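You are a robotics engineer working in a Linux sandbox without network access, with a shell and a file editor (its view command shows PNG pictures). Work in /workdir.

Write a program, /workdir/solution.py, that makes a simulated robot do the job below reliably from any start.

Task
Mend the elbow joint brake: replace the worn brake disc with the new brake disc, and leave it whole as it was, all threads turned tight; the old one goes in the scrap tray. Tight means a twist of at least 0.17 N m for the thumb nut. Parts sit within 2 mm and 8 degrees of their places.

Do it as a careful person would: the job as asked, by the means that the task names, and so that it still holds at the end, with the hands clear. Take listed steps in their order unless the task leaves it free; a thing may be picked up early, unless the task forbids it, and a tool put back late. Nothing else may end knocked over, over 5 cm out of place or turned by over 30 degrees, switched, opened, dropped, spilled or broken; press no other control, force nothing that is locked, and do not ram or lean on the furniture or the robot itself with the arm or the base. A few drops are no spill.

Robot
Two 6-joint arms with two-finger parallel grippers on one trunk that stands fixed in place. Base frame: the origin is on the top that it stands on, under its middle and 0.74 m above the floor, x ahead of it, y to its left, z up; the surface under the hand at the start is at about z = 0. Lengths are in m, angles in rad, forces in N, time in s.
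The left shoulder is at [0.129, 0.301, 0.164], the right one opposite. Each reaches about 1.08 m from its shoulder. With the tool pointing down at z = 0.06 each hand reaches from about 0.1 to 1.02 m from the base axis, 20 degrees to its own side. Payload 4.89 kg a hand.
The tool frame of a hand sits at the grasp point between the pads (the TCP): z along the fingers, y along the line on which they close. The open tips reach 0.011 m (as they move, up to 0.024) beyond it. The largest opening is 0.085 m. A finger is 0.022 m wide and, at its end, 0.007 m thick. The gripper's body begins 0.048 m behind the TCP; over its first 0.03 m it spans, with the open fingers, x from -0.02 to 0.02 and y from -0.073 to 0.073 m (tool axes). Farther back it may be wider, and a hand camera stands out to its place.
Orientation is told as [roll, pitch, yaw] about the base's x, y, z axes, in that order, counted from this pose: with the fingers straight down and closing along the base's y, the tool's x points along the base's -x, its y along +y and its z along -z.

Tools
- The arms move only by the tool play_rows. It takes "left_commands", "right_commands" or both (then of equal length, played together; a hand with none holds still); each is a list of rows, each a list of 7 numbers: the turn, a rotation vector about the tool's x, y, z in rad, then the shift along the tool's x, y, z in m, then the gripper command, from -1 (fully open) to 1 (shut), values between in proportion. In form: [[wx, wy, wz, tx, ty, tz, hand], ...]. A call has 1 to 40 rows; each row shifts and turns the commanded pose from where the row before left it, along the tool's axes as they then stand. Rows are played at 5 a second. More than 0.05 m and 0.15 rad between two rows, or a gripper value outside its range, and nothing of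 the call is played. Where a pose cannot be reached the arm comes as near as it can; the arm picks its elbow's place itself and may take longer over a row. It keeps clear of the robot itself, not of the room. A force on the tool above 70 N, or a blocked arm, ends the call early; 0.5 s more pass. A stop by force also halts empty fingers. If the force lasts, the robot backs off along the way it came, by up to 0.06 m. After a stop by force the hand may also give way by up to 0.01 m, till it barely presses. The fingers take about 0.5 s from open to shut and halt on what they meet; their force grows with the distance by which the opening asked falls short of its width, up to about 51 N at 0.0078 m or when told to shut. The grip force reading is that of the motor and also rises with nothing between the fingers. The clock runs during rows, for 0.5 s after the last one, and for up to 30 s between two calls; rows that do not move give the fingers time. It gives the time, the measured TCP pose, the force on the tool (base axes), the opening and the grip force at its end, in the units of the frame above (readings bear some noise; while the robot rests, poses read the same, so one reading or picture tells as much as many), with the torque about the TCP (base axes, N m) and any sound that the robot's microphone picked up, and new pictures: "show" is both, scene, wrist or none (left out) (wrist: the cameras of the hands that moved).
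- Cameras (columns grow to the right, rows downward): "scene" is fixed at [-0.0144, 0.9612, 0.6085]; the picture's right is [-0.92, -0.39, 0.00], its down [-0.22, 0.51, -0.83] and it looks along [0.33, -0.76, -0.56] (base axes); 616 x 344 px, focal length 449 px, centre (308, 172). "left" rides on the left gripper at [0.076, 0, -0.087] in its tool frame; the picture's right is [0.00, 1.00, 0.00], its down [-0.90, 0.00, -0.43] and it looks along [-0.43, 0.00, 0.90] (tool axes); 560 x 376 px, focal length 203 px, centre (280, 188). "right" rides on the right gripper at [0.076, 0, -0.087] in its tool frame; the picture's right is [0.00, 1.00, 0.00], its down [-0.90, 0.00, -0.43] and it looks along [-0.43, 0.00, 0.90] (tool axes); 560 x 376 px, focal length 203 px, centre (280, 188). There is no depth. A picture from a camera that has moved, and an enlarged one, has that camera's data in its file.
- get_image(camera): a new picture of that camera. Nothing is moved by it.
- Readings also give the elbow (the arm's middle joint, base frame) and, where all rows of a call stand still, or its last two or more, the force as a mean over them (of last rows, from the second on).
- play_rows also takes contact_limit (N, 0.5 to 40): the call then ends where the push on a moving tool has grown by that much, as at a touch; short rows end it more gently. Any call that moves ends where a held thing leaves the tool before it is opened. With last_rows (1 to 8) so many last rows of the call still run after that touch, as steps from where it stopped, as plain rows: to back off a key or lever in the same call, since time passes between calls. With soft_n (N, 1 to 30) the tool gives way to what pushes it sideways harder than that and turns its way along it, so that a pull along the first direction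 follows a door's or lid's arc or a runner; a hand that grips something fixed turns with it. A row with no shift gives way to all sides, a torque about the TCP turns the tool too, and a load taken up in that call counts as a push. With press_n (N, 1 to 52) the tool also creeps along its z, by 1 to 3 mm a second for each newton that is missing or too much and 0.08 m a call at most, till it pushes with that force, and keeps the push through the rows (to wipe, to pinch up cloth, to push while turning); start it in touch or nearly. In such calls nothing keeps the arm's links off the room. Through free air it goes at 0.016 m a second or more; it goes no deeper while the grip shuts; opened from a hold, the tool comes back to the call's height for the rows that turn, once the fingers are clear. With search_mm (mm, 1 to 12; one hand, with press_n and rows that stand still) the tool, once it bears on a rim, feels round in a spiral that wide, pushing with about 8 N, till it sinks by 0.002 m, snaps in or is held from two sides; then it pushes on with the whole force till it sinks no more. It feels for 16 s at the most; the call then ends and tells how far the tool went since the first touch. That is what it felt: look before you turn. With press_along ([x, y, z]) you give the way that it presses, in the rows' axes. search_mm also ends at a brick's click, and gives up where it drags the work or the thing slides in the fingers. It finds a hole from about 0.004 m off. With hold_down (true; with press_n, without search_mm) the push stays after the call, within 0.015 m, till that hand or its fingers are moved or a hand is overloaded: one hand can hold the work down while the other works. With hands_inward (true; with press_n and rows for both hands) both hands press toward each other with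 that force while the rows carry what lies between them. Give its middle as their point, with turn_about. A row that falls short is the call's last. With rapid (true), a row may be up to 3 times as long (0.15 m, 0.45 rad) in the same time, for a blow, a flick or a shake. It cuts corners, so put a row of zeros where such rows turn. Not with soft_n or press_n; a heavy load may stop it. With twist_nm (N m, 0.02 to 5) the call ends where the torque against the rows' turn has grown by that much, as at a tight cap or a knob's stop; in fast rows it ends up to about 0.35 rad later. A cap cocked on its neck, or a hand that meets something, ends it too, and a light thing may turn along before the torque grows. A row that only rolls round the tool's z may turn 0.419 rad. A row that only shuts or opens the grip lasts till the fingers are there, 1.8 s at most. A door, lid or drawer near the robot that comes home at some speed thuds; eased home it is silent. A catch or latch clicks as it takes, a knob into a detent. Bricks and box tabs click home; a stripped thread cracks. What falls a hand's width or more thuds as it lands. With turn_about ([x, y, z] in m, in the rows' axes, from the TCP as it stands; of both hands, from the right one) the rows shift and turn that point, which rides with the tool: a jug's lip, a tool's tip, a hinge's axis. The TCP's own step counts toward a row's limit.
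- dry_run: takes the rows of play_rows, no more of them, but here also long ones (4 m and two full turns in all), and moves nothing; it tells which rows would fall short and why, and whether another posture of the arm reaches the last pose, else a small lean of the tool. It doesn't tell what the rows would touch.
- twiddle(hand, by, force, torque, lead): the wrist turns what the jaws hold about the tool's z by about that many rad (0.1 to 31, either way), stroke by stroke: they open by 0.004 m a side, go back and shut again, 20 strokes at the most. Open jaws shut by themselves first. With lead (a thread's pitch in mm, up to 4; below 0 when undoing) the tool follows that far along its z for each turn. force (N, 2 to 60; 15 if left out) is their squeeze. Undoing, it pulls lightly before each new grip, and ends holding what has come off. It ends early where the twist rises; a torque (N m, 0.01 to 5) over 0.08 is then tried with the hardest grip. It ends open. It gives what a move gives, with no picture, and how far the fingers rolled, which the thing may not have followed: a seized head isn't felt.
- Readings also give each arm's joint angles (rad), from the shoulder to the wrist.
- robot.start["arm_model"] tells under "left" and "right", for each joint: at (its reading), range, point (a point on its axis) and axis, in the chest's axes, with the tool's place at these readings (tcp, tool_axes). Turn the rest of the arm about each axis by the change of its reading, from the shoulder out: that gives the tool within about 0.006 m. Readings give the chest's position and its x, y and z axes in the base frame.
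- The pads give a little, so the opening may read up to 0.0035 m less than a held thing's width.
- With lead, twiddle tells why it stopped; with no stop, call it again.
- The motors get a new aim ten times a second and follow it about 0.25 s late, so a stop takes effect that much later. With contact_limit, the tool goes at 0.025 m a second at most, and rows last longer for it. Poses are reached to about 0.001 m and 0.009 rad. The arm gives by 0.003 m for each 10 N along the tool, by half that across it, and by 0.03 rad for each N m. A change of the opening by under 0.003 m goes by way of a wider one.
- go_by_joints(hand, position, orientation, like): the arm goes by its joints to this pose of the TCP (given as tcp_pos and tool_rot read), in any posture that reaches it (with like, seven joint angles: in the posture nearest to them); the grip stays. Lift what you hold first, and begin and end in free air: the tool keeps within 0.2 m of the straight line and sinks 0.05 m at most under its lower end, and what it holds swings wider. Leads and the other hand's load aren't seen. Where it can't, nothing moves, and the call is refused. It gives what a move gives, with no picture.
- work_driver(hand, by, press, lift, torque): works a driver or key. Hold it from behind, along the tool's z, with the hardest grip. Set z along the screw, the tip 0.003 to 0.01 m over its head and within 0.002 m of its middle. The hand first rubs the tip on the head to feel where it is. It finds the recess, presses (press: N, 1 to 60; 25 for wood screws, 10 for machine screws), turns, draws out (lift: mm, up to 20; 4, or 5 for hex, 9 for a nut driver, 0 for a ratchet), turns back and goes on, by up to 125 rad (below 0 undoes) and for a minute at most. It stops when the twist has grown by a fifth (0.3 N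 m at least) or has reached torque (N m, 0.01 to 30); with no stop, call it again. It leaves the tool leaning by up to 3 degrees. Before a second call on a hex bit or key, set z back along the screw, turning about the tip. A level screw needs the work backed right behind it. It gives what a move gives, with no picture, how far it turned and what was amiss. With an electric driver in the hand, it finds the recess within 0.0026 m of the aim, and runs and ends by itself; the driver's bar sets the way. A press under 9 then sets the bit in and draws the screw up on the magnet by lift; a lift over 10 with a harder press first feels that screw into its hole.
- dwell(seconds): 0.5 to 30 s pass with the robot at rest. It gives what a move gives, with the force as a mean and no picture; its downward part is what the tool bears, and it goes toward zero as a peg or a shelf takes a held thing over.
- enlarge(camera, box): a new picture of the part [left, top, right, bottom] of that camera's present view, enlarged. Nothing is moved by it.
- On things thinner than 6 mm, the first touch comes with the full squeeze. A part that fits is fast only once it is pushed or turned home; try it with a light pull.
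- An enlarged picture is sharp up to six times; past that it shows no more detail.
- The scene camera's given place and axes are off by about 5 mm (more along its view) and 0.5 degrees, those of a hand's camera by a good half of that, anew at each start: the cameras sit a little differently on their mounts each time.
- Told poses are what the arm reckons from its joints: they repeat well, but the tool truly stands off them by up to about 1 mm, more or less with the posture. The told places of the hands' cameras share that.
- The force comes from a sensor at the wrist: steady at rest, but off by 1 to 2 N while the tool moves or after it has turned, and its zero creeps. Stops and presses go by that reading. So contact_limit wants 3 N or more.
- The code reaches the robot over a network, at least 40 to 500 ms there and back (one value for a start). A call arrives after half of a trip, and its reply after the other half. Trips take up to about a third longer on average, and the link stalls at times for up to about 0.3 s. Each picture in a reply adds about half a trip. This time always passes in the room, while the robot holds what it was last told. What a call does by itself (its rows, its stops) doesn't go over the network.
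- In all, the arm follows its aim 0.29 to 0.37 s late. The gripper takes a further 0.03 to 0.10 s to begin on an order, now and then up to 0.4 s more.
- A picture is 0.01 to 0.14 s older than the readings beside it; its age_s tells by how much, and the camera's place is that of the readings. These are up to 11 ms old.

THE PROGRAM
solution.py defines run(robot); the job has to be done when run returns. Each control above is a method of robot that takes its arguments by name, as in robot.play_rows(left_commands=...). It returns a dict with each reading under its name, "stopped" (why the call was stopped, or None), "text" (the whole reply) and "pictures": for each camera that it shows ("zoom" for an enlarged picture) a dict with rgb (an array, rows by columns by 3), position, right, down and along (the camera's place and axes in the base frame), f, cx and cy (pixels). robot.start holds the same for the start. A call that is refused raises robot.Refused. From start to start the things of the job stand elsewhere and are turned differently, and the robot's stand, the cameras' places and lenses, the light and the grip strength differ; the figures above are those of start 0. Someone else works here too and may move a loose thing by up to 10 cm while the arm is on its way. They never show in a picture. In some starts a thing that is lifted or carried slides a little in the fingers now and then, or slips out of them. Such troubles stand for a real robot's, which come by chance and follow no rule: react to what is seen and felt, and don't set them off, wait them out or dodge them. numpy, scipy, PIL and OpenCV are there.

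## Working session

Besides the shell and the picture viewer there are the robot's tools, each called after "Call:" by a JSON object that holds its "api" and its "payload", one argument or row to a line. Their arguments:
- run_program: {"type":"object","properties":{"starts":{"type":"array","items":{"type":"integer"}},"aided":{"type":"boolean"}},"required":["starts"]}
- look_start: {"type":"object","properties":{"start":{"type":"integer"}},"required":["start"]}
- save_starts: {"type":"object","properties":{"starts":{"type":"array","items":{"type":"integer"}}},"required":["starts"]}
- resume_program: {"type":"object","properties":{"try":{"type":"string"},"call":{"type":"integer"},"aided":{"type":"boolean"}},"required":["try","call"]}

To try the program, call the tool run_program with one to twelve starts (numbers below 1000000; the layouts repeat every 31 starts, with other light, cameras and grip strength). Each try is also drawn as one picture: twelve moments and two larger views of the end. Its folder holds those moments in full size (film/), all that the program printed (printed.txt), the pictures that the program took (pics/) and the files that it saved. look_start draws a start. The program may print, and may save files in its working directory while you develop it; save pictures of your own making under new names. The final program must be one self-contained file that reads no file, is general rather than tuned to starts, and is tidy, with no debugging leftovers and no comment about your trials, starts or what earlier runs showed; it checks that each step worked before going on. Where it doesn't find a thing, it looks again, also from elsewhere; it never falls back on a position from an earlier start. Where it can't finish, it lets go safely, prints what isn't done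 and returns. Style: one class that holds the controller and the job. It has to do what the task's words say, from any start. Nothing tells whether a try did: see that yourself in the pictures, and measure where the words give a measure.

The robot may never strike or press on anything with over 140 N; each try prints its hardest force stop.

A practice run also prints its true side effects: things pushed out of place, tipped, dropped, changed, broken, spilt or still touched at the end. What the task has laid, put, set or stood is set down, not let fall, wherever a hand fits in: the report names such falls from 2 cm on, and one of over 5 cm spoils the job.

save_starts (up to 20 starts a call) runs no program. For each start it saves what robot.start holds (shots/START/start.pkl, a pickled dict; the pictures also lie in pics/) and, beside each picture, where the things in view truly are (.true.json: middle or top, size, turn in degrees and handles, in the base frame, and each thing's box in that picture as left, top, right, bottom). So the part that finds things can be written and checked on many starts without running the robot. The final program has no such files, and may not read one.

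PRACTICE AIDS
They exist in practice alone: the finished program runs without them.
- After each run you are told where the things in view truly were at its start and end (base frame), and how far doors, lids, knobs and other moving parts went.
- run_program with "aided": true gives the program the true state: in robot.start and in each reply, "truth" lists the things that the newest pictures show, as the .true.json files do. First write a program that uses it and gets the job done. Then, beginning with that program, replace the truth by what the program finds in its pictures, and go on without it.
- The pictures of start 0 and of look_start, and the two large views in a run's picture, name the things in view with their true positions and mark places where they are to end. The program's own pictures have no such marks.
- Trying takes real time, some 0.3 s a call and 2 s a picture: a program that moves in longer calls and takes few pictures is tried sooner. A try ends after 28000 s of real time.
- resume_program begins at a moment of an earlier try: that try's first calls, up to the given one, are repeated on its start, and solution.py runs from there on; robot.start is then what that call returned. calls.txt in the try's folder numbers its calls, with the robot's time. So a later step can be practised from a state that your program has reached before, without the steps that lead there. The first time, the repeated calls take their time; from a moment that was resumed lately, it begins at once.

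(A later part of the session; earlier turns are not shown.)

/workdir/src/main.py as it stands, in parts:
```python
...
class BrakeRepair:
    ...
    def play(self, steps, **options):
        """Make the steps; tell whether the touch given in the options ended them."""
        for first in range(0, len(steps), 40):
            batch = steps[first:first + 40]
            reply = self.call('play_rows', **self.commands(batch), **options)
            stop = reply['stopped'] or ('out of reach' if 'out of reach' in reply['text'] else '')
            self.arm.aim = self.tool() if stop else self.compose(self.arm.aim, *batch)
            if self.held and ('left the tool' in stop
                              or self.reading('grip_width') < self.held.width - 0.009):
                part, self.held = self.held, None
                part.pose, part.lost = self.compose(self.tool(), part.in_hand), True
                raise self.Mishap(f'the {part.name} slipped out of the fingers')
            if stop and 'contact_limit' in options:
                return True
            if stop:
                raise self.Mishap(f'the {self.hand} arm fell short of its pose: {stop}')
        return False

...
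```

```bash
cd /workdir && sed -n 420,800p src/main.py
```

```text
        return [int(round(value)) for value in (*(middle - half), *(middle + half))]

    def project(self, picture, points, error=None):
        """Pixels of points in the base frame, allowing for the camera's error on its mount."""
        error = self.camera_error if error is None else error
        axes = np.array([picture['right'], picture['down'], picture['along']]).T
        seen = ((points - picture['position']) @ axes - error[:3]) \
            @ Rotation.from_rotvec(error[3:]).as_matrix()
        return (picture['f'] * seen[..., :2] / np.maximum(seen[..., 2:], 1e-3)
                + (picture['cx'] - 0.5, picture['cy'] - 0.5))

    @staticmethod
    def sample(image, pixels, border=cv2.BORDER_CONSTANT):
        return cv2.remap(np.asarray(image, np.float32), np.clip(pixels, -9, 9999).astype(np.float32),
                         None, cv2.INTER_LINEAR, borderMode=border)

    def outline(self, picture, edges, poses, error=None):
        """Pixels of the edges at each of the poses, and the directions across them."""
        pixels, ahead = self.project(picture, self.placed(edges, poses), error)
        along = ahead - pixels
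        along /= np.linalg.norm(along, axis=-1, keepdims=True) + 1e-12
        return pixels, along[..., ::-1] * (-1, 1)

    def snap(self, picture, edges, pose, reach):
        """The sharpest change of colour within so many pixels across each edge point."""
        (pixels,), (across,) = self.outline(picture, edges, pose[None])
        steps = np.arange(-reach - 1, reach + 1.1, 0.5)
        line = pixels[:, None] + steps[:, None] * across[:, None]
        along = across[:, None, ::-1] * (-1, 1)
        profile = np.mean([self.sample(picture['colour'], line + k * along, cv2.BORDER_REPLICATE)
                           for k in range(-2, 3)], axis=0)
        change = np.linalg.norm(profile[:, 2:] - profile[:, :-2], axis=-1)
        peak = np.clip(change.argmax(axis=1), 1, change.shape[1] - 2)
        before, top, after = (change[np.arange(len(peak)), peak + k] for k in (-1, 0, 1))
        offset = steps[peak + 1] + np.clip((after - before) / (4 * (2 * top - before - after) + 1e-9),
                                           -0.5, 0.5)
        size = np.array(picture['rgb'].shape[1::-1])
        inside = ((pixels > 3) & (pixels < size - 4)).all(axis=1)
        found = inside & (top >= np.maximum(before, after)) & (top > 0.012)
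        return SimpleNamespace(picture=picture, edges=edges, pixels=pixels + offset[:, None] * across,
                               across=across, found=found, close=found & (abs(offset) < 1.3))

    def misfit(self, snaps, pose, error=None):
        """How far the edges at this pose lie from where they were snapped to, in pixels."""
        return np.concatenate([
            ((self.outline(seen.picture, seen.edges, pose[None], error)[0][0] - seen.pixels)
             * seen.across).sum(axis=1)[seen.found] for seen in snaps])

    def sweep(self, sights, guess, freedoms):
        """Try a grid of poses on the sights, each a picture with the edges that it shows.

        A freedom is the largest change of the pose one way, and the steps to try on each side.
        Gives the best contrast along the edges, its amounts of each way, and the grid's stride.
        """
        ways = np.array([way for way, _ in freedoms])
        grid = np.hstack(self.grid(*(np.arange(-steps, steps + 1) / max(steps, 1) for _, steps in freedoms)))
        contrasts = []
        for picture, edges in sights:
            distance = np.linalg.norm(guess[:3] + (0, 0, edges[..., 2].mean()) - picture['position'])
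            stride = round(picture['f'] / distance
                           * max(np.linalg.norm(way[:3]) / steps for way, steps in freedoms if steps))
            if stride not in picture['slopes']:
                smooth = cv2.GaussianBlur(picture['colour'], (0, 0), max(0.4 * stride, 0.6))
                picture['slopes'][stride] = np.gradient(smooth, axis=(1, 0))
            pixels, across = self.outline(picture, edges, guess + grid @ ways)
            change = sum(self.sample(slope, pixels) * across[..., k, None]
                         for k, slope in enumerate(picture['slopes'][stride]))
            contrasts.append(np.sqrt(np.linalg.norm(change, axis=-1)))
        contrast = np.hstack(contrasts).mean(axis=1)
        return contrast.max(), grid[contrast.argmax()], stride

    def fit(self, sights, guess, freedoms):
        """The pose at which the edges match the sights best, and the share of them that do."""
        ways = np.array([way for way, _ in freedoms])
        _, amounts, stride = self.sweep(sights, guess, freedoms)
        for reach in (max(stride, 3), max(stride / 2, 3), 3, 2):
            snaps = [self.snap(*sight, guess + amounts @ ways, reach) for sight in sights]
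            amounts = least_squares(lambda trial: np.r_[self.misfit(snaps, guess + trial @ ways), trial],
                                    amounts, loss='cauchy', f_scale=reach / 4).x
        pose = guess + amounts @ ways
        return pose, np.concatenate([self.snap(*sight, pose, 4).close for sight in sights]).mean()

    def fit_upright(self, picture, part, guess, span=0.005):
        """Fit a part that stands at a known height within the span of the guess."""
        freedoms = [(span * self.X, 6), (span * self.Y, 6)]
        if part.period:
            freedoms.append((part.period / 2 * self.YAW, round(part.period / 0.14)))
        return self.fit([(picture, part.edges)], guess, freedoms)

    def rims_in_sight(self, picture, part, pose):
        """The round edges of a part at this pose that its own body does not hide."""
        eye = self.frame(pose).inv().apply(picture['position'] - pose[:3])
        rays = eye - part.rims[0]
        rays *= part.radius / np.linalg.norm(rays, axis=1, keepdims=True)
        x, y, z = np.moveaxis(part.rims[0] + np.geomspace(0.05, 2, 14)[:, None, None] * rays, -1, 0)
        hidden = np.any([(np.hypot(x, y) < radius - 0.0002) & (z > bottom) & (z < top)
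                         for radius, bottom, top in part.body], axis=(0, 1))
        return part.rims[:, ~hidden]

    def fit_any_way(self, pictures, part, place):
        """Fit a part that may lie tilted or tipped over near a place, from several sides."""
        middle = place + part.height / 2 * self.Z
        span = 0.002 + 0.25 * part.radius
        shifts = [(span * self.X, 3), (span * self.Y, 3), (1.33 * span * self.Z, 4)]
        attitudes = []
        for tilt in np.arange(0, part.steepest + 0.01, np.pi / 12):
            for heading in np.linspace(0, 2 * np.pi, max(round(24 * np.sin(tilt)), 1), endpoint=False):
                attitude = self.compose(tilt * (np.cos(heading) * self.LEAN_X + np.sin(heading) * self.LEAN_Y),
                                        -part.height / 2 * self.Z)
                sights = [(picture, self.placed(self.rims_in_sight(picture, part, middle + attitude),
                                                attitude[None])[:, 0]) for picture in pictures]
                attitudes.append((self.sweep(sights, middle, shifts)[0], attitude, sights))
        fits = []
        for _, attitude, sights in sorted(attitudes, key=lambda entry: -entry[0])[:12]:
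            pose, share = self.fit(sights, middle, [*shifts, (0.2 * self.LEAN_X, 0), (0.2 * self.LEAN_Y, 0)])
            fits.append((self.compose(pose, attitude), share))
        pose, share = max(fits, key=lambda fit: fit[1])
        if part.period:
            spin = [(0.001 * self.Z, 1), (part.period / 2 * self.YAW, round(part.period / 0.07))]
            pose = self.fit([(picture, part.edges) for picture in pictures], pose, spin)[0]
        return pose, share

    def candidates(self, part, pictures, middle, span, floors):
        """Places near the middle where the part's colour rings show, each with how well they do."""
        step = 0.002
        axis = np.arange(-span, span, step)
        x, y = np.meshgrid(middle[0] + axis, middle[1] + axis)
        scores = np.ones((len(floors), len(pictures), *x.shape), np.float32)
        for tone, inner, outer, height in part.rings:
            offsets = step * np.arange(-round(outer / step), round(outer / step) + 1)
            radii = np.hypot(*np.meshgrid(offsets, offsets))
            ring = np.float32((radii >= inner) & (radii <= outer))
            for level, view in np.ndindex(scores.shape[:2]):
                picture = pictures[view]
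                pixels = self.project(picture, np.dstack([x, y, np.full_like(x, floors[level] + height)]))
                scores[level, view] *= cv2.filter2D(self.sample(picture['tones'][tone], pixels), -1,
                                                    ring / ring.sum(), borderType=cv2.BORDER_CONSTANT)
        scores = np.array([cv2.GaussianBlur(score, (0, 0), 0.05 * part.radius / step)
                           for score in scores.mean(axis=1)])
        if self.map is not None:
            points = np.dstack([x, y, np.full_like(x, 0.05)])
            scores *= (self.gap_on_map(points) > 0) | (self.apart(points, self.joint) < 0.1)
            scores /= 1 + (self.apart(points, middle) / span) ** 2
        places = []
        while len(places) < 4 and scores.max() > 0.1:
            level, *cell = np.unravel_index(scores.argmax(), scores.shape)
            place = np.array([x[tuple(cell)], y[tuple(cell)], floors[level], 0, 0, 0])
            places.append((place, scores.max()))
            scores[:, np.hypot(x - place[0], y - place[1]) < 1.5 * part.radius] = 0
        return places

    def calibrate(self, part, pictures, guess):
        """Find a fixed part's pose and the camera's error together, from several sides."""
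        poses = [self.fit_upright(picture, part, guess, 0.008)[0] for picture in pictures]
        free = self.X + self.Y + self.YAW * bool(part.period)
        yaws = poses[0][5] + self.wrap(np.array(poses)[:, 5] - poses[0][5], part.period or 1)
        pose = np.median(poses, axis=0) * (1 - self.YAW) + np.median(yaws) * self.YAW
        poses = [own * (1 - self.YAW) + pose * self.YAW for own in poses]
        error_before = self.camera_error
        for reach, softness in ((7, 3), (4, 1.5), (4, 1), (4, 0.7)):
            snaps = [self.snap(picture, part.edges, own, reach) for picture, own in zip(pictures, poses)]
            result = least_squares(
                lambda trial: np.r_[self.misfit(snaps, pose + trial[6:] * free, trial[:6]), trial[6:],
                                    np.tile(trial[:6] / np.repeat((0.003, 0.008), 3), 9)],
                np.r_[self.camera_error, np.zeros(6)], loss='cauchy', f_scale=softness, x_scale=0.001).x
            self.camera_error, pose = result[:6], pose + result[6:] * free
            poses = [pose] * len(pictures)
        if np.mean([seen.close for seen in snaps]) < 0.35:
            self.camera_error = error_before
            raise self.Mishap(f'the pictures of the {part.name} do not agree')
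        return pose

    # ---------------------------------------------------------------- the bench

    def look_from(self, viewpoints, *close_up):
        """Pictures from those of the viewpoints that the arm can reach."""
        pictures, self.arm.opening = [], self.WIDE_OPEN
        for viewpoint in viewpoints:
            if self.can_reach(viewpoint):
                self.travel(viewpoint)
                pictures.append(self.picture(*close_up))
        return pictures

    def views_of(self, pose):
        """Up to three viewpoints, well apart, from which the camera has a close look at a place."""
        ahead, aside, up, roll = self.grid((0, 0.06, 0.12), np.arange(-4, 5) * 0.06, (0, 0.09),
                                           np.arange(-5, 6) * 0.525)
        over = self.rolled(pose, 0, max(0.17, self.safe_height()))
        views = self.compose(over + roll * self.YAW, ahead * self.X + aside * self.Y + up * self.Z)
        eyes, other_base = self.eyes(views), self.arms['left'].base
        usable = (self.in_reach(views, 'right', 0.5 * (views[:, 2] - 0.14))
                  & (abs(self.roll(views)) < self.ROLL_RANGE) & (self.room(views) > 0.01)
                  & (np.minimum(self.apart(views, other_base), self.apart(eyes, other_base)) > 0.18))
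        chosen = []
        for k in np.argsort((ahead + abs(aside) + up + 0.002 * abs(roll))[:, 0]):
            if len(chosen) < 3 and usable[k]:
                reachable = self.can_reach(views[k])
                usable &= np.linalg.norm(eyes - eyes[k], axis=1) > (0.1 if reachable else 0.04)
                chosen += [views[k]] * reachable
        return chosen

    def survey(self):
        """Find the joint, the new disc and the tray, and map what stands on the bench."""
        self.use('right')
        pictures, wanted = [], (self.cover, self.new_disc, self.tray)
        for viewpoints in (self.VIEWPOINTS, self.MORE_VIEWPOINTS):
            pictures += self.look_from(viewpoints)
            for part in wanted:
                part.pose = self.pick_out(part, pictures)
            if all(part.pose is not None for part in wanted):
                return self.draw_map(pictures)
        raise self.Mishap('not found: ' + ', '.join(part.name for part in wanted if part.pose is None))

    def pick_out(self, part, pictures):
        """The candidate whose edges match best over all the pictures."""
        best, best_share = None, 0.4
        for place, _ in self.candidates(part, pictures, self.VIEWPOINTS.mean(axis=0), 0.55,
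                                        [part.seat if part.mounted else 0]):
            fits = sorted((self.fit_upright(picture, part, place, 0.008) for picture in pictures),
                          key=lambda fit: -fit[1])
            share = np.mean([share for _, share in fits[:3]])
            if share > best_share:
                best, best_share = fits[0][0], share
        return best

    def draw_map(self, pictures):
        """For each layer, the distance from every cell to the nearest thing that high.

        Space is empty wherever a picture shows the mat through it.
        """
        cells = np.dstack(np.meshgrid(*self.BENCH, indexing='ij'))
        seen = np.ones(cells.shape[:2], bool)
        for part in (self.new_disc, self.tray):
            seen &= self.apart(cells, part.pose) > part.radius + 0.015
        bases = np.min([self.apart(cells, arm.base) for arm in self.arms.values()], axis=0) < 0.09
        from_joint = self.apart(cells, self.cover.pose)
        mats = [cv2.erode(np.uint8(picture['tones']['mat']), np.ones((3, 3))) for picture in pictures]
        layers = []
        for height in np.arange(0, 0.2, self.LAYER):
            points = np.dstack([cells, np.full(seen.shape, height)])
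            for picture, mat in zip(pictures, mats):
                seen &= self.sample(mat, self.project(picture, points)) < 0.9
            if height > 0:
                seen &= from_joint > 0.1
            joint = (from_joint < self.brake.radius) & (height < self.BRAKE_HEIGHT)
            solid = cv2.morphologyEx(np.uint8(seen | bases | joint), cv2.MORPH_OPEN, np.ones((3, 3)))
            solid[[0, -1]] = solid[:, [0, -1]] = 1
            layers.append(self.CELL * cv2.distanceTransform(1 - solid, cv2.DIST_L2, 5))
        self.map = np.array(layers)

    def gap_on_map(self, points):
        """Level distance from the points to the fixed things that reach up to them."""
        layer = np.clip(points[..., 2] / self.LAYER, 0, len(self.map) - 1).astype(int)
        cells = [np.clip(np.round((points[..., k] - axis[0]) / self.CELL), 0, len(axis) - 1).astype(int)
                 for k, axis in enumerate(self.BENCH)]
        return self.map[layer, cells[0], cells[1]]

    def gap(self, points, part):
        """Level distance from the points to whatever but this part reaches up to them."""
        gap = self.gap_on_map(points)
        for other in (*self.parts, self.tray):
            if other is not part and not other.mounted:
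                beside = self.apart(points, other.pose) - other.radius
                gap = np.where(points[..., 2] < other.height + 0.008, np.minimum(gap, beside), gap)
        return gap

    def room(self, poses, part=None):
        """The least gap round the fingers, knuckles, camera and wrist at each hand pose."""
        finger = (part.opening if part else self.WIDE_OPEN) / 2 + 0.004
        discs = np.array([(0, finger, -0.02, 0.012), (0, -finger, -0.02, 0.012),
                          (0, 0.053, 0.03, 0.022), (0, -0.053, 0.03, 0.022),
                          (-0.076, 0, 0.06, 0.035), (0, 0, 0.1, 0.055), (0, 0, 0.22, 0.07)])
        points = self.placed(discs[:, :3], poses)
        points[..., 2] -= np.outer(np.sin(self.tilt(poses)), discs[:, 3])
        return (self.gap(points, part) - discs[:, 3]).min(axis=1)

    def choose(self, poses, part, cost=0.0):
        """The hand pose with enough room and the least cost that the arm can reach, if any."""
        roll = abs(self.roll(poses))
        cost = cost + 0.01 * roll + 5 * np.maximum(0.025 - self.room(poses, part), 0)
        for failed in self.mishap_poses:
            alike = abs(self.wrap(poses[:, 5] - failed[5])) < 0.4
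            cost = cost + (self.apart(poses, failed) < 0.05) * (0.1 + 0.2 * alike)
        order = [k for k in np.argsort(cost) if roll[k] < self.ROLL_RANGE]
        return next((poses[k] for k in order[:24] if self.can_reach(poses[k])), None)

    def is_other(self, place, part):
        """Whether a part that could be taken for this one is known to stand at the place."""
        return part is not self.tray and any(
            self.apart(place, other.pose) < 0.01 and abs(place[2] - other.pose[2]) < 0.02
            for other in self.parts if other is not part and (other in self.nuts or not other.mounted))

    def find(self, part):
        """Look for a loose part: first standing near its last place, then lying anywhere."""
        self.use('right')
        if part.lost or not self.find_standing(part, self.views_of(part.pose), 0.18):
            if part is self.tray:
                found = self.find_standing(part, [*self.VIEWPOINTS, *self.MORE_VIEWPOINTS], 0.5)
            else:
                found = self.find_lying(part)
            if not found:
                raise self.Mishap(f'the {part.name} is not to be seen')
        part.lost = False

    def find_standing(self, part, viewpoints, span):
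        for viewpoint in viewpoints:
            pictures = self.look_from([viewpoint])
            places = self.candidates(part, pictures, part.pose, span, [part.pose[2]]) if pictures else []
            for place, _ in places[:3]:
                if not self.is_other(place, part):
                    pose, share = self.fit_upright(self.picture(place, part), part,
                                                   place + part.pose[5] * self.YAW)
                    if share > 0.5:
                        part.pose = pose
                        return True
        return False

    def find_lying(self, part):
        tried = []
        for viewpoints in (self.views_of(part.pose), self.VIEWPOINTS, self.MORE_VIEWPOINTS):
            pictures = self.look_from(viewpoints)
            if not pictures:
                continue
            places = (self.candidates(part, pictures, part.pose, 0.5, [0])
                      + self.candidates(part, pictures, self.joint, 0.09, np.arange(0.02, 0.1, 0.01)))
            for place, _ in sorted(places, key=lambda entry: -entry[1])[:4]:
                if self.is_other(place, part) or any(self.apart(place, old) < 0.006 for old in tried):
                    continue
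                tried.append(place)
                close_ups = self.look_from(self.views_of(place), place, part, 0.025)
                if not close_ups:
                    continue
                floors = np.arange(max(place[2] - 0.03, -0.004), place[2] + 0.03, 0.003)
                for closer, _ in self.candidates(part, close_ups, place, part.radius + 0.04, floors)[:1]:
                    pose, share = self.fit_any_way(close_ups, part, closer)
                    if share > 0.45 and not self.is_other(pose, part):
                        on_mat = self.tilt(pose) < 0.08 and pose[2] < 0.002
                        part.pose = pose * (self.X + self.Y + self.YAW) if on_mat else pose
                        return True
        return False

    def inspect(self, part, guess):
        """A close look at a part that should stand at the guess."""
        pose, share = self.fit_upright(self.picture(guess, part), part, guess, 0.004)
        if share < 0.45:
            raise self.Mishap(f'the {part.name} is not where it was expected')
        return pose

    # ---------------------------------------------------------------- handling

    def seat_of(self, part):
        """The pose of a part on the joint."""
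        pose = self.at_height(self.joint, part.seat)
        if part in self.nuts:
            return self.compose(pose, part.side * self.STUD_RADIUS * self.X)
        return pose

    def stands_free(self, part):
        return not part.mounted and self.tilt(part.pose) == 0

    def grips(self, part):
        """Hand poses from which the fingers close across the part, and a cost for each."""
        if self.tilt(part.pose) < 0.7:
            if part is self.magnet or (part.mounted and part is self.worn_disc):
                yaws = np.add.outer((0, np.pi), (0, -0.5, 0.5)).ravel()
                cost = 0.06 * abs(self.wrap(yaws, np.pi))
            else:
                yaws, cost = np.arange(12) * np.pi / 6, 0.0
            poses = self.compose(part.pose, part.grip * self.Z + np.outer(yaws, self.YAW))
        else:
            x, y, z = self.frame(part.pose).apply((0, 0, 1))
            turns = np.arange(12) * np.pi / 6 if z < -0.98 else np.array([0, np.pi])
            cost = 0.0 if z < -0.98 else 0.1 * turns
            held_at = self.compose(part.pose, (part.height - 0.005) * self.Z) * (1, 1, 1, 0, 0, 0)
            poses = self.compose(held_at + np.outer(np.arctan2(-y, -x) + turns, self.YAW),
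                                 self.LEAN_RANGE[0] * self.LEAN_Y, (self.FINGER_TIP - 0.006) * self.Z)
        corners = np.array([(x * self.FINGER_EDGE, y * (part.opening / 2 + 0.007), -self.FINGER_TIP)
                            for x in (-1, 1) for y in (-1, 1)])
        too_low = self.heights(part, part.pose)[0] + 0.0015 - self.placed(corners, poses)[..., 2].min(axis=1)
        too_low = np.maximum(too_low, 0)
        return poses + np.outer(too_low, self.Z), cost + 20 * too_low
```

```bash
cd /workdir && sed -n 800,1180p src/main.py
```

```text
        return poses + np.outer(too_low, self.Z), cost + 20 * too_low

    def grasp(self, part, hands):
        """Close the first of the hands that can get at the part on it."""
        for hand in hands:
            self.use(hand)
            self.arm.opening = part.opening
            poses, cost = self.grips(part)
            goal = self.choose(poses, part, cost)
            if goal is not None:
                break
        else:
            raise self.Mishap(f'no hand can get at the {part.name}')
        self.travel(self.compose(goal, 0.035 * self.Z))
        if self.hand == 'right' and self.stands_free(part):
            before, part.pose = part.pose, self.inspect(part, part.pose)
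            goal = goal + (part.pose - before) * (self.X + self.Y)
        self.go_down(goal, part)
        self.close_on(part)

    def go_down(self, goal, part):
        """Bring the open fingers down round a part."""
        self.settle(self.compose(goal, 0.03 * self.Z))
        if self.feel_way(goal, 6):
            if self.tool()[2] > goal[2] + 0.003:
                raise self.Mishap(f'the fingers met something on the way to the {part.name}')
            self.rise(0.001)

    def close_on(self, part):
        self.set_fingers(0.0)
        if abs(self.reading('grip_width') - part.width) > 0.003:
            raise self.Mishap(f'the fingers did not close on the {part.name}')
        self.held = part
        part.in_hand = self.compose(self.invert(self.tool()), part.pose) * (1 - self.Y)

    def lift(self):
        """Draw the held part slowly off what it rests on."""
        part = self.held
        on_joint = self.apart(part.pose, self.joint) < self.brake.radius
        height = self.safe_height() if on_joint else self.arm.aim[2] + 0.012
        part.mounted = False
        if self.feel_way(self.at_height(self.arm.aim, height), 30):
            self.held = None
            self.set_fingers(part.opening)
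            part.mounted, part.pose = True, self.seat_of(part)
            raise self.Mishap(f'the {part.name} does not come off')

    def release(self):
        part, self.held = self.held, None
        part.pose = self.compose(self.tool(), part.in_hand)
        self.set_fingers(part.opening)
        self.rise(0.035)

    def set_down(self, goal, floor=0.0):
        """Set the held part down gently; the goal is the hand's pose when it touches."""
        part = self.held
        self.travel(goal + 0.012 * self.Z)
        if self.feel_way(goal - 0.012 * self.Z, 4) and self.tool()[2] > goal[2] + 0.0065:
            raise self.Mishap(f'something lies under the {part.name}')
        self.release()
        part.lost = self.tilt(part.pose) > 0.5
        if not part.lost:
            part.pose = self.at_height(part.pose * (self.X + self.Y + self.YAW), floor)

    def park(self):
        """Set the held part on clear mat near the joint, as upright as the hand can lean it."""
        part = self.held
        x, _, z = self.frame(part.in_hand).apply((0, 0, 1))
        lean = np.clip(-self.wrap(np.arctan2(x, z) + 0.8) + 0.8, *self.LEAN_RANGE) * self.LEAN_Y
        attitude = self.compose(lean, part.in_hand)
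        hand = lean - np.r_[attitude[:2], self.heights(part, attitude)[0], 0, 0, 0]
        rolls = np.arange(-3, 4) * np.pi / 4 if abs(lean[4]) < 0.2 else (-np.pi / 2, np.pi / 2)
        x, y, roll = self.grid(*[np.arange(-0.26, 0.27, 0.02)] * 2, rolls)
        places = (self.joint + x) * self.X + (self.joint + y) * self.Y + roll * self.YAW
        places[:, 5] += self.polar(places)[2]
        gap = self.gap(places, part) - part.radius
        usable = (gap > 0.005) & self.in_reach(places, 'right', 0.04) & self.in_reach(places, 'left', 0.02)
        cost = self.apart(places, self.arm.aim) + 3 * np.maximum(0.045 - gap, 0)
        goal = self.choose(self.compose(places[usable], hand), part, cost[usable]) if usable.any() else None
        if goal is None:
            raise self.Mishap(f'there is no free place for the {part.name}')
        self.set_down(goal)

    def make_ready(self, part, hand):
        """See to it that a loose part stands upright on the bench, where this hand can take it."""
        for _ in range(5):
            self.find(part)
            if self.stands_free(part) and self.in_reach(part.pose, hand):
                return
            self.grasp(part, ('right', 'left'))
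            self.lift()
            self.park()
        raise self.Mishap(f'the {part.name} does not stay upright')

    def see_in_hand(self):
        """How the held part sits in the fingers, as the camera tells it."""
        part, tool = self.held, self.tool()
        guess = self.compose(tool, part.in_hand)
        cos, sin = np.cos(tool[5]), np.sin(tool[5])
        freedoms = [(0.006 * (cos * self.X + sin * self.Y), 8), (0.007 * self.Z, 7),
                    (0.12 * (cos * self.LEAN_Y - sin * self.LEAN_X), 2),
                    (0.001 * (cos * self.Y - sin * self.X), 0)]
        if part.period:
            freedoms.append((0.1 * self.YAW, 1))
        x, y, _ = self.placed(part.edges[0], part.in_hand[None])[0].T
        in_sight = (abs(y) < part.width / 2 - 0.001) | (x < -0.015)
        picture = self.picture(guess, part)
        pose, share = self.fit([(picture, part.edges[:, in_sight])], guess, freedoms)
        if share < 0.4:
            self.park()
            raise self.Mishap(f'the {part.name} sits badly in the fingers')
        return self.compose(self.invert(self.tool_in(picture)), pose)

    def bias_in_hand(self):
        """The camera's misjudgement of distance and lean, while the held part is still on the bench."""
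        seen, known = self.see_in_hand(), self.held.in_hand
        ray = known[:3] + (0, 0, self.held.height) - self.CAMERA_PLACE
        return np.r_[ray * (seen[2] - known[2]) / ray[2], (seen - known)[3:5], 0]

    # ---------------------------------------------------------------- threads

    def regrip(self, nut, roll, lift):
        """Grip the nut anew with the wrist at this roll, the nut so far above its seat."""
        nut.pose = self.seat_of(nut) + lift * self.Z
        if abs(roll - self.roll(self.arm.aim)) > 0.1:
            self.twist(roll - self.roll(self.arm.aim))
        self.settle(self.rolled(nut.pose, roll, nut.pose[2] + nut.grip))
        self.close_on(nut)

    def ease_grip(self, nut):
        self.held = None
        self.set_fingers(nut.width + 0.009)

    def come_to(self, nut, roll):
        """Bring the open fingers round a nut that is on its thread."""
        self.use('right')
        goal = self.rolled(nut.pose, roll, nut.pose[2] + nut.grip)
        self.arm.opening = nut.opening
        self.travel(goal + 0.035 * self.Z)
        self.go_down(goal, nut)

    def on_thread(self):
        """Pull lightly on the held nut and feel whether the thread keeps it down."""
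        before = self.tool()[2]
        self.rise(0.004, 0.002)
        if self.tool()[2] - before > 0.0025:
            return False
        self.rise(-0.004)
        return True

    def unscrew(self, nut):
        """Turn the nut off its stud, and end holding it."""
        lead = self.THREAD_PITCH * self.ROLL_RANGE / np.pi
        self.come_to(nut, -self.ROLL_RANGE)
        for count in range(12):
            self.regrip(nut, -self.ROLL_RANGE, min(count * lead, self.THREAD_LENGTH))
            self.twist(2 * self.ROLL_RANGE, lead)
            if not self.on_thread():
                return
            self.ease_grip(nut)
        raise self.Mishap(f'the {nut.name} does not come off its thread')

    def start_thread(self, nut, home):
        """Press the held nut on the stud's tip, and turn it about its own axis till the thread has it."""
        self.play(self.path([home + (self.THREAD_LENGTH - 0.002) * self.Z], 0.002))
        turn = -0.14 * (self.YAW + self.THREAD_PITCH / (2 * np.pi) * self.Z)
        self.play([self.compose(nut.in_hand, turn, self.invert(nut.in_hand))] * 38)
        self.rise(0.002)
        if not self.on_thread():
            raise self.Mishap(f'the {nut.name} has not taken the thread')

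    def turn_on(self, nut, angle, lift):
        """One stroke clockwise with the hardest grip; tell the twist that it ended with."""
        self.regrip(nut, angle / 2, lift)
        self.twist(-angle, -self.THREAD_PITCH * angle / (2 * np.pi))
        loaded = self.reading('torque')[2]
        self.ease_grip(nut)
        return loaded - self.reading('torque')[2]

    def screw_down(self, nut):
        """Turn the nut on till the pads slip on it, and measure that twist a few times."""
        lead = self.THREAD_PITCH * self.ROLL_RANGE / np.pi
        for count in range(1, 13):
            lift = max(self.THREAD_LENGTH - count * lead, 0)
            if self.turn_on(nut, 2 * self.ROLL_RANGE, lift) > 0.7 * self.TIGHT:
                if np.mean([self.turn_on(nut, 0.8, lift) for _ in range(3)]) > self.TIGHT:
                    return
        raise self.Mishap(f'the {nut.name} does not get tight')

    # ---------------------------------------------------------------- the job

    def measure_joint(self, part, views):
        """Look at the joint from several sides; this also trues the camera."""
        self.use('right')
        guess = self.joint if part is self.brake else part.pose
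        pictures = self.look_from([self.rolled(guess, *view) for view in views], guess, part)
        if len(pictures) < 2:
            raise self.Mishap('the joint is out of reach')
        self.joint = self.at_height(self.calibrate(part, pictures, guess), 0)
        for other in self.parts:
            if other.mounted:
                other.pose, other.seat_yaw = self.seat_of(other), self.joint[5]

    def remove(self, part):
        """Take a part off the joint and stand it on the bench."""
        if part.mounted and not self.held:
            if part in self.nuts:
                self.unscrew(part)
            else:
                self.grasp(part, ('right',))
        if self.held:
            self.lift()
            self.park()
        if part.lost:
            self.make_ready(part, 'right')

    def over_tray(self, leans):
        """A hand pose that puts the worn disc on the tray's floor, leaning outward if it must."""
        disc, heading = self.worn_disc, self.polar(self.tray.pose)[2]
        outward = np.sin(heading) * self.LEAN_X - np.cos(heading) * self.LEAN_Y
        for lean in leans:
            floor = self.at_height(self.tray.pose * (1 - self.YAW), self.tray.floor + disc.radius * abs(lean))
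            places = floor + lean * outward + np.outer(heading + np.arange(-1, 2) * np.pi / 2, self.YAW)
            goal = self.choose(self.compose(places, disc.grip * self.Z), disc)
            if goal is not None:
                return goal
        return None

    def scrap(self):
        """Put the worn disc in the tray, with whichever hand reaches it, and see it lie there."""
        disc, leans = self.worn_disc, {'right': (0, 0.1, 0.2), 'left': (0, -0.15, -0.3)}
        for _ in range(4):
            if self.held:
                self.park()
            dropped = disc.lost
            if not disc.mounted:
                self.find(disc)
            self.find(self.tray)
            if self.apart(disc.pose, self.tray.pose) < 0.035 and not dropped:
                return
            hand = 'left' if self.over_tray(leans['right']) is None else 'right'
            if not disc.mounted:
                self.make_ready(disc, hand)
            self.grasp(disc, (hand,))
            self.lift()
            goal = self.over_tray(leans[hand])
            if goal is None:
                raise self.Mishap('the scrap tray is out of reach')
            self.set_down(goal, self.tray.floor)
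        raise self.Mishap('the worn disc does not come to lie in the scrap tray')

    def measure_shaft(self):
        self.use('right')
        self.arm.opening = self.WIDE_OPEN
        self.travel(self.rolled(self.joint, 0, 0.125))
        self.new_disc.seat_yaw = self.inspect(self.shaft, self.joint)[5]

    def line_up(self, part):
        """The seat of the held part, turned as it was, or so that the fingers pass the studs."""
        seat = self.seat_of(part)
        if part in self.nuts:
            return self.rolled(seat, self.ROLL_RANGE - 0.1 + part.in_hand[5], part.seat)
        turns = np.arange(0, 2 * np.pi - 0.01, part.period or np.pi / 6)
        seats = seat + np.outer(part.seat_yaw - seat[5] + turns, self.YAW)
        hands = self.compose(seats, self.invert(part.in_hand))
        off = self.wrap(hands[:, 5] - seat[5], np.pi) if part is self.new_disc else self.wrap(turns)
        roll = abs(self.roll(hands))
        return seats[np.argmin(abs(off) + 0.1 * roll + 10 * (roll > self.ROLL_RANGE))]

    def put_on(self, part):
        """Carry a loose part to the joint and lower it till it bears; tell the hand's pose when home."""
        if self.held:
            self.park()
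        self.make_ready(part, 'right')
        self.grasp(part, ('right',))
        bias = self.bias_in_hand()
        self.lift()
        seat = self.line_up(part)
        self.travel(self.at_height(self.compose(seat, self.invert(part.in_hand)), self.safe_height()))
        part.in_hand = self.see_in_hand() - bias
        home = self.compose(seat, self.invert(part.in_hand))
        self.settle(home + (self.BRAKE_HEIGHT + 0.005 - part.seat) * self.Z)
        self.feel_way(home - 0.004 * self.Z, 4 if part in self.nuts else 10)
        return home

    def mount(self, part):
        """Fit the disc, the magnet or the cover, and see that it sits on its seat."""
        home = self.put_on(part)
        if self.tool()[2] < home[2] + 0.008:
            self.feel_way(home - 0.008 * self.Z, 25 if part is self.cover else 10)
        if self.tool()[2] > home[2] + 0.002:
            self.lift()
            raise self.Mishap(f'the {part.name} does not go on')
        self.release()
        part.lost = True
        self.check_seat(part)
        part.mounted, part.lost, part.pose = True, False, self.seat_of(part)

    def fasten(self, nut):
        """Screw a nut on and tighten it."""
        if nut.mounted:
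            self.come_to(nut, self.ROLL_RANGE)
        else:
            home = self.put_on(nut)
            if self.tool()[2] > home[2] + self.THREAD_LENGTH + 0.005:
                raise self.Mishap(f'the {nut.name} does not go on its stud')
            self.start_thread(nut, home)
            nut.mounted, nut.pose = True, self.seat_of(nut)
            self.ease_grip(nut)
        self.screw_down(nut)
        self.set_fingers(nut.opening)
        self.rise(0.035)
        self.check_seat(nut)

    def check_seat(self, part):
        seat = self.seat_of(part)
        if self.apart(self.inspect(part, seat), seat) > 0.0015:
            raise self.Mishap(f'the {part.name} is off its seat')

    def attempt(self, step, *arguments):
        """Do a step, going over it again after a mishap."""
        for tries_left in reversed(range(4)):
            try:
                return step(*arguments)
            except self.Mishap as mishap:
                print(f'{step.__name__}: {mishap}')
                if not tries_left:
                    raise
                self.mishap_poses.append(self.tool())
                if not self.held:
                    self.set_fingers(self.reading('grip_width') + 0.012)

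    def steps(self):
        yield 'look over the bench', self.survey
        yield 'find the cover', self.measure_joint, self.cover, ((-2.1, 0.19), (0, 0.19), (2.1, 0.19))
        yield 'take off the cover', self.remove, self.cover
        yield 'find the brake', self.measure_joint, self.brake, (
            (0, 0.22), (-2.6, 0.17), (-2.6, 0.135), (-0.9, 0.135), (0.9, 0.135), (2.6, 0.135))
        for part in (*self.nuts, self.magnet):
            yield f'take off the {part.name}', self.remove, part
        yield 'put the worn disc in the scrap tray', self.scrap
        yield 'find the shaft', self.measure_shaft
        for part in (self.new_disc, self.magnet):
            yield f'fit the {part.name}', self.mount, part
        for nut in self.nuts:
            yield f'screw on the {nut.name}', self.fasten, nut
        yield 'fit the cover', self.mount, self.cover

    def let_go(self):
        """Leave nothing in the hand, and take it clear of the work."""
        if self.held:
            try:
                self.park()
            except self.Mishap:
                if self.held:
                    self.feel_way(self.at_height(self.arm.aim, 0.01), 4)
                    self.release()
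        self.withdraw()

    def run(self):
        steps = list(self.steps())
        try:
            while steps:
                self.attempt(*steps[0][1:])
                steps.pop(0)
        except (self.Mishap, self.robot.Refused) as trouble:
            print(f'Stopped: {trouble}. Not done: ' + '; '.join(step[0] for step in steps))
        try:
            self.attempt(self.let_go)
        except (self.Mishap, self.robot.Refused) as trouble:
            print(f'Not done: take the hands clear ({trouble})')


def run(robot):
    BrakeRepair(robot).run()
```

```bash
cd /workdir && cat tools/dbg.py tools/ed.py tools/rep.sh tools/nutdim.py tools/near.py; ls tools runs
```

```text
import pickle, traceback, time, os, re
class Dbg(BrakeRepair):
    LOG=None
    def log(s,*a):
        if Dbg.LOG is None: Dbg.LOG=open('log.txt','w')
        print(*a,file=Dbg.LOG); Dbg.LOG.flush()
    n=0
    def who(s,k=2):
        return '/'.join([f.name for f in traceback.extract_stack()[:-2] if f.name not in('run','attempt','<module>','play','wrapped','fit_upright','fit','look_from','feel_way','call','picture')][-k:])
    def call(s,control,**a):
        r=super().call(control,**a); s.n+=1
        if control in('play_rows','twiddle'):
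            h=s.hand; rows=np.array(a.get(h+'_commands',[[0]*7])); o=' '.join(f'{k[:5]}={v}' for k,v in a.items() if 'commands' not in k)
            ex=[re.sub(r'\(\w+ hand\): |; the commanded pose.*|the force on the tool changed by as much as was asked','',l)[:150] for l in r['text'].split('\n') if not l.startswith(('left_','right_','chest','time_s','right joints allow','left joints allow'))]
            t=s.tool(); f=lambda v,d:','.join(f'{x:.{d}f}' for x in v)
            s.log(f" {s.n} t{r['time_s']:.0f} {h[0]} {s.who()} n{len(rows)} {o} p={f(t[:3]*1000,1)} r={f(t[3:],3)} F={f(r[h+'_force'],0)} Tz={r[h+'_torque'][2]} w={r[h+'_grip_width']*1000:.1f}",*ex)
        return r
    def can_reach(s,g):
        s.n+=1; r=super().can_reach(g)
        if not r: s.log('   unreachable',np.round(g,3).tolist())
        return r
    def picture(s,pose=None,part=None,*a):
        p=super().picture(pose,part,*a); p['part']=part; p['n']=s.n; s.pics.append({**{k:v for k,v in p.items() if k not in('tones','colour','slopes','part')},'name':part and part.name,'pose':pose,'err':s.camera_error.copy(),'mat':s.mat_colour,'tool':s.tool(),'truth':s.readings.get('truth'),'who':s.who(1),'held':s.held and s.held.name,'in_hand':s.held and s.held.in_hand})
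        return p
    def true(s,part,pose):
        key={'cover':'cover','magnet':'magnet','worn disc':'worn','new disc':'new brake','scrap tray':'scrap tray'}.get(part.name,'nut' if 'nut' in part.name else 'zzz')
        T=[t for t in s.readings.get('truth') or [] if key in t['name'] and 'centre' in t]
        return min(T,key=lambda t:np.hypot(*(np.array(t['centre'][:2])-pose[:2]))) if T else None
    def truth(s,part,pose):
        t=s.true(part,pose)
        return f"TRUE {t['centre']} y{t.get('yaw')} t{t.get('tilt')} {t.get('foot_top_z')}" if t else ''
    def overlay(s,picture,edges,pose,text,name):
        im=picture['rgb'].copy()
        for u in s.outline(picture,edges,pose[None])[0][0]:
            if abs(u).max()<3000: cv2.circle(im,tuple(int(x) for x in np.round(u*16)),16,(255,0,255),-1,cv2.LINE_AA,4)
        cv2.putText(im,text,(4,18),0,.6,(255,0,0),2)
        cv2.imwrite(f"fit_{picture['n']:04d}_{name}.jpg",im[...,::-1])
    def fit(s,sights,guess,freedoms):
        pose,share=super().fit(sights,guess,freedoms)
        picture,edges=sights[0]; part=picture.get('part')
        if part is not None and len(sights)==1:
            who=s.who(1)
            s.log(f"   FIT {picture['n']} {who} {part.name} {np.round(pose[:3]*1000,1).tolist()} {np.round(np.degrees(pose[3:]),1).tolist()} d={np.round((pose-guess)[:3]*1000,1).tolist()} share {share:.2f}",s.truth(part,pose))
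            s.overlay(picture,edges,pose,f"{picture['n']} {who} {part.name} {share:.2f}",who)
        return pose,share
    def fit_any_way(s,pictures,part,place):
        t=time.process_time(); pose,share=super().fit_any_way(pictures,part,place); mid=s.compose(pose,part.height/2*s.Z)
        s.log(f"   ANY {pictures[0]['n']} {part.name} from {np.round(place[:3]*1000).tolist()} mid {np.round(mid[:3]*1000,1).tolist()} tilt {np.degrees(s.tilt(pose)):.0f} share {share:.2f} {time.process_time()-t:.1f}s",s.truth(part,mid))
        for p in pictures: s.overlay(p,s.rims_in_sight(p,part,pose),pose,f"{p['n']} any {part.name} {share:.2f}",'any')
        return pose,share
    def calibrate(s,part,pictures,guess):
        p=super().calibrate(part,pictures,guess); s.log('   CAL',part.name,np.round(p*1000,2).tolist(),np.round(s.camera_error*1000,2).tolist()); return p
    def see_in_hand(s):
        was=s.held.in_hand.copy(); seen=super().see_in_hand()
        s.log('   INHAND',s.held.name,'was',np.round(was[:3]*1000,2).tolist(),np.round(np.degrees(was[3:]),1).tolist(),'seen',np.round(seen[:3]*1000,2).tolist(),np.round(np.degrees(seen[3:]),1).tolist()); return seen
    def turn_on(s,nut,angle,lift):
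        r=super().turn_on(nut,angle,lift); s.log(f'   TWIST {r:.2f}',s.truth(nut,nut.pose)); return r
    def attempt(s,step,*a):
        s.log('STEP',step.__name__,[getattr(x,'name','') for x in a],'call',s.n)
        s.save(s.n)
        def wrapped(*a):
            s.save(s.n)
            try: return step(*a)
            except s.Mishap as e: s.log('MISHAP call',s.n,e); raise
        wrapped.__name__=step.__name__
        r=super().attempt(wrapped,*a); s.done+=1; return r
    done=0
    plan=None; drops=0
    def lift(s):
        s.plan=None
        if INJECT and s.drops<MAXDROPS and s.who(1)!='make_ready' and s.rng.random()<INJECT.get(s.held.name.split()[-1],0):
            s.plan=s.rng.choice(['lift','travel','feel_way'],p=[.12,.8,.08])
        super().lift()
    def play(s,steps,**o):
        names=[f.name for f in traceback.extract_stack()[-4:-1]]
        hit=s.held and s.plan and len(steps)>3 and (names[-1]=='travel' if s.plan=='travel' else names[-1]=='feel_way' and (names[-2]=='lift')==(s.plan=='lift'))
        if not hit: return super().play(steps,**o)
        s.plan=None; s.drops+=1; k=int(s.rng.integers(max(1,len(steps)//(2 if o else 9)),len(steps)))
        part=s.held; rows=s.commands(steps[:k]+[steps[k]]*2); key=list(rows)[0]
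        for r in rows[key][k:]: r[6]=max(1-2*(part.width+.012)/s.WIDE_OPEN,-1)
        if o:
            for r in rows[key][k:]: r[:6]=[0]*6
        s.call('play_rows',**{key:rows[key][-40:]}) if len(rows[key])<=40 else (s.call('play_rows',**{key:rows[key][:-40]}),s.call('play_rows',**{key:rows[key][-40:]}))
        s.arm.aim=s.tool(); s.held=None; part.pose,part.lost=s.compose(s.tool(),part.in_hand),True
        s.call('dwell',seconds=2)
        s.log('DROP',part.name,'from joint',np.round((part.pose-s.joint)[:3]*1000).tolist(),s.truth(part,part.pose))
        raise s.Mishap(f'(induced) the {part.name} slipped')
    def save(s,n):
        st={k:v for k,v in s.__dict__.items() if k not in('robot','readings','pics','states','rng')}
        s.states[n]=pickle.dumps(st)
    def steps(s): return list(super().steps())[s.done:]
def start(robot,resume=None):
    if resume:
        run_,n=resume; st=pickle.loads(pickle.load(open(f'/workdir/runs/{run_}/states.pkl','rb'))[n])
        d=Dbg.__new__(Dbg); d.robot=robot; d.readings=dict(robot.start); d.describe_parts()
        new={k:v for k,v in d.__dict__.items() if isinstance(v,SimpleNamespace)}; newnuts=d.nuts
        d.__dict__.update(st)
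        for old,fresh in [(st[k],v) for k,v in new.items()]+list(zip(st['nuts'],newnuts)):
            old.__dict__.update({k:v for k,v in fresh.__dict__.items() if k not in('pose','mounted','lost','in_hand') or k not in old.__dict__})
    else: d=Dbg(robot)
    d.pics=[]; d.states={}; d.rng=np.random.default_rng(int(robot.start['pictures']['right']['rgb'].astype(int).sum())+SEED if 'right' in robot.start.get('pictures',{}) else SEED)
    return d
def finish(d):
    d.save(d.n); pickle.dump(d.pics,open('pics.pkl','wb')); pickle.dump(d.states,open('states.pkl','wb'))
RESUME=None; INJECT=None; MAXDROPS=4; SEED=0
def run(robot):
    d=start(robot,RESUME)
    try: d.run()
    finally: finish(d)
s=open('/workdir/src/main.py').read()
def rep(a,b,n=1):
    global s
    assert s.count(a)==n,(a,s.count(a)); s=s.replace(a,b)
def between(a,b,new):
    global s
    i=s.index(a); j=s.index(b,i); s=s[:i]+new+s[j:]
def save():
    open('/workdir/src/main.py','w').write(s)
    open('/workdir/solution.py','w').write(s+open('/workdir/tools/dbg.py').read())
#!/bin/bash
for d in "$@"; do echo "== $d $(grep -c . $d/calls.txt) calls"; grep -E "^(MISHAP|DROP)|ANY" $d/log.txt | grep -v induced | sed 's/thumb nut/nut/; s/ from \[[^]]*\] mid/ mid/' | cut -c1-${W:-150} | head -${N:-14}; done
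import pickle,numpy as np,sys,cv2
sys.path.insert(0,'.')
from solution import *
np.set_printoptions(suppress=True,linewidth=200)
def offline(run,n=0):
    st=pickle.load(open(f'runs/{run}/states.pkl','rb')); k=max(x for x in st if x<=n)
    b=BrakeRepair.__new__(BrakeRepair); b.describe_parts(); fresh=dict(b.__dict__); b.__dict__.update(pickle.loads(st[k]))
    for name in('cover','magnet','worn_disc','new_disc','tray'):
        getattr(b,name).__dict__.update({a:v for a,v in fresh[name].__dict__.items() if a not in('pose','mounted','lost','in_hand')})
    for o,f in zip(b.nuts,fresh['nuts']): o.__dict__.update({a:v for a,v in f.__dict__.items() if a not in('pose','mounted','lost','in_hand')})
    P={p['n']:p for p in pickle.load(open(f'runs/{run}/pics.pkl','rb'))}
    def pic(n):
        p=P[n]; b.mat_colour=p['mat']; b.camera_error=p['err']
        b.call=lambda *a,**k:{'pictures':{'zoom':p,b.hand:p}}; b.box=lambda *a:None
        return b.picture(None,b.cover)
    return b,P,pic
if __name__=='__main__':
    b,P,pic=offline('021_start13',170)
    pics=[pic(n) for n in(269,272,275)]; nut=b.nuts[1]
    pose,share=b.fit_any_way(pics,nut,np.array([.375,.119,-.001,0,0,0])); print(pose,share)
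    dims=np.array([0.011,0.0145,0.011,0.0045,0.007,0.0,0.00413,0.0145,0.00413,0.0]).reshape(-1,2)
    def rims(d): return np.hstack([b.circle(r,h,64) for r,h in d])
    for it in range(6):
        nut.rims=rims(dims); nut.body=((min(dims[0,0],dims[1,0]),dims[1,1],dims[0,1]),(dims[4,0]*0+dims[2,0],0,dims[1,1]))
        masks=[]
        for p in pics:
            v=b.rims_in_sight(p,nut,pose); masks.append(np.array([(np.abs(v[0]-q).sum(1)<1e-9).any() for q in nut.rims[0]]))
        sn=[b.snap(p,nut.rims[:,m],pose,6 if it<3 else 3) for p,m in zip(pics,masks)]
        def res(x):
            d=dims+x[6:].reshape(-1,2)*np.array([[1,0],[1,1],[1,1],[1,0],[1,0]]); d[4,1]=d[2,1]
            R=rims(d)
            for s,m in zip(sn,masks): s.edges=R[:,m]
            return np.r_[b.misfit(sn,pose+x[:6]*(1,1,1,10,10,0)),x*100]
        x=least_squares(res,np.zeros(16),loss='cauchy',f_scale=1,x_scale=.001).x
        dims=dims+x[6:].reshape(-1,2)*np.array([[1,0],[1,1],[1,1],[1,0],[1,0]]); dims[4,1]=dims[2,1]; pose=pose+x[:6]*(1,1,1,10,10,0)
        print(np.round(dims*1000,2).ravel(),np.round(b.compose(pose,.00725*b.Z)[:3]*1000,1),np.degrees(b.tilt(pose)).round(1),np.mean(np.concatenate([s.close for s in sn])).round(2))
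    for k in range(5): print(k,[ (round(float(s.close[(np.where(m)[0]//64)==k].mean()),2),int(((np.where(m)[0]//64)==k).sum())) for s,m in zip(sn,masks) if ((np.where(m)[0]//64)==k).any()])
# list close-ups in which a given place is well inside the picture
import sys; sys.path[:0]=['tools','.']
from nutdim import *
def close(run,xy,after=0,z=.01,maxn=3):
    b,P,pic=offline(run,after); out=[]
    for n,p in P.items():
        if n<after or not p['name']: continue
        u=b.project(p,np.array([*xy,z]),p['err']); h,w=p['rgb'].shape[:2]
        if abs(u[0]-w/2)<w*.3 and abs(u[1]-h/2)<h*.3: out.append(n)
    return out[:maxn],P
if __name__=='__main__':
    import re
    ims=[]
    for run,xy,key in(('4',(.234,.05),'new disc'),('6',(.131,.085),'cover'),('9',(.199,.139),'magnet'),('10',(.466,.225),'magnet'),('10',(.318,.333),'worn'),('12',(.215,.399),'worn')):
        run='022_start'+run; L=open(f'runs/{run}/log.txt').read().split('\n')
        i=[k for k,l in enumerate(L) if l.startswith('DROP '+key)][0]; after=int(L[i+1].split()[2])
        ns,P=close(run,xy,after,maxn=2); print(run,after,ns)
        for n in ns:
            im=cv2.resize(P[n]['rgb'],(400,269),interpolation=cv2.INTER_AREA); cv2.putText(im,f'{run} {n}',(4,16),0,.5,(255,0,0),1); ims.append(im)
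    while len(ims)%4: ims.append(ims[0]*0)
    cv2.imwrite('v/a.png',np.vstack([np.hstack(ims[k:k+4]) for k in range(0,len(ims),4)])[...,::-1])
runs:
002_start0
003_start0
004_start0
005_start0
006_start0
007_start0
008_start0
009_start0
010_start0
011_start0
012_start0
013_start0
014_start12
014_start13
014_start17
014_start19
014_start2
014_start3
014_start5
014_start8
015_start0
015_start1
015_start13
015_start3
015_start5
015_start8
016_start1
017_start0
018_start0
019_start1
020_start0
021_start1
021_start13
021_start17
021_start3
021_start5
021_start8
022_start10
022_start11
022_start12
022_start14
022_start15
022_start17
022_start2
022_start4
022_start5
022_start6
022_start7
022_start9

tools:
base.py
cal1.py
col.py
dbg.py
dim1.py
e1.py
e2.py
ed.py
lag.py
lag2.py
lay.py
lg.sh
mont.py
near.py
nutdim.py
off.py
pp.py
rep.sh
t1.py
t2.py
t3.py
t4.py
vis.py
```

```bash
cd /workdir && for d in runs/01[4-9]* runs/02*; do n=$(grep -c "^MISHAP.*slipped out" $d/log.txt 2>/dev/null); echo "$d natural=$n  $(grep -h "^MISHAP.*slipped out" $d/log.txt 2>/dev/null | sed 's/MISHAP call//; s/slipped out of the fingers//; s/the //' | tr '\n' ';')"; done; ls runs/022_start4
```

```text
runs/014_start12 natural=  
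runs/014_start13 natural=  
runs/014_start17 natural=  
runs/014_start19 natural=  
runs/014_start2 natural=  
runs/014_start3 natural=  
runs/014_start5 natural=  
runs/014_start8 natural=  
runs/015_start0 natural=1   313 magnet ;
runs/015_start1 natural=0  
runs/015_start13 natural=0  
runs/015_start3 natural=1   225 magnet ;
runs/015_start5 natural=1   216 second thumb nut ;
runs/015_start8 natural=0  
runs/016_start1 natural=  
runs/017_start0 natural=  
runs/018_start0 natural=  
runs/019_start1 natural=  
runs/020_start0 natural=0  
runs/021_start1 natural=0  
runs/021_start13 natural=2   169 second thumb nut ; 416 worn disc ;
runs/021_start17 natural=0  
runs/021_start3 natural=0  
runs/021_start5 natural=1   32 cover ;
runs/021_start8 natural=0  
runs/022_start10 natural=0  
runs/022_start11 natural=0  
runs/022_start12 natural=0  
runs/022_start14 natural=0  
runs/022_start15 natural=0  
runs/022_start17 natural=3   455 new disc ; 611 magnet ; 672 first thumb nut ;
runs/022_start2 natural=0  
runs/022_start4 natural=0  
runs/022_start5 natural=1   305 new disc ;
runs/022_start6 natural=0  
runs/022_start7 natural=0  
runs/022_start9 natural=0  
calls.txt
film
film.png
fit_0020_calibrate.jpg
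fit_0023_calibrate.jpg
fit_0026_calibrate.jpg
fit_0042_calibrate.jpg
fit_0045_calibrate.jpg
fit_0048_calibrate.jpg
fit_0051_calibrate.jpg
fit_0054_calibrate.jpg
fit_0057_calibrate.jpg
fit_0194_find_standing.jpg
fit_0221_find_standing.jpg
fit_0222_find_standing.jpg
fit_0229_find_standing.jpg
fit_0232_inspect.jpg
fit_0239_find_standing.jpg
fit_0243_inspect.jpg
fit_0247_see_in_hand.jpg
fit_0269_any.jpg
fit_0272_any.jpg
fit_0275_any.jpg
fit_0289_find_standing.jpg
fit_0290_find_standing.jpg
fit_0291_find_standing.jpg
fit_0295_find_standing.jpg
fit_0296_find_standing.jpg
fit_0297_find_standing.jpg
fit_0301_find_standing.jpg
fit_0302_find_standing.jpg
fit_0303_find_standing.jpg
fit_0321_any.jpg
fit_0324_any.jpg
fit_0327_any.jpg
fit_0341_find_standing.jpg
fit_0342_find_standing.jpg
fit_0343_find_standing.jpg
fit_0347_find_standing.jpg
fit_0348_find_standing.jpg
fit_0349_find_standing.jpg
fit_0353_find_standing.jpg
fit_0354_find_standing.jpg
fit_0355_find_standing.jpg
fit_0373_any.jpg
fit_0376_any.jpg
fit_0379_any.jpg
log.txt
pics
pics.pkl
printed.txt
solution.py
states.pkl
```

```bash
cd /workdir && python tools/near.py
```

```text
022_start4 250 [269, 272]
022_start6 36 [82, 85]
022_start9 225 [244, 247]
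022_start10 226 [541, 544]
022_start10 486 [505, 508]
022_start12 265 [284, 287]
```

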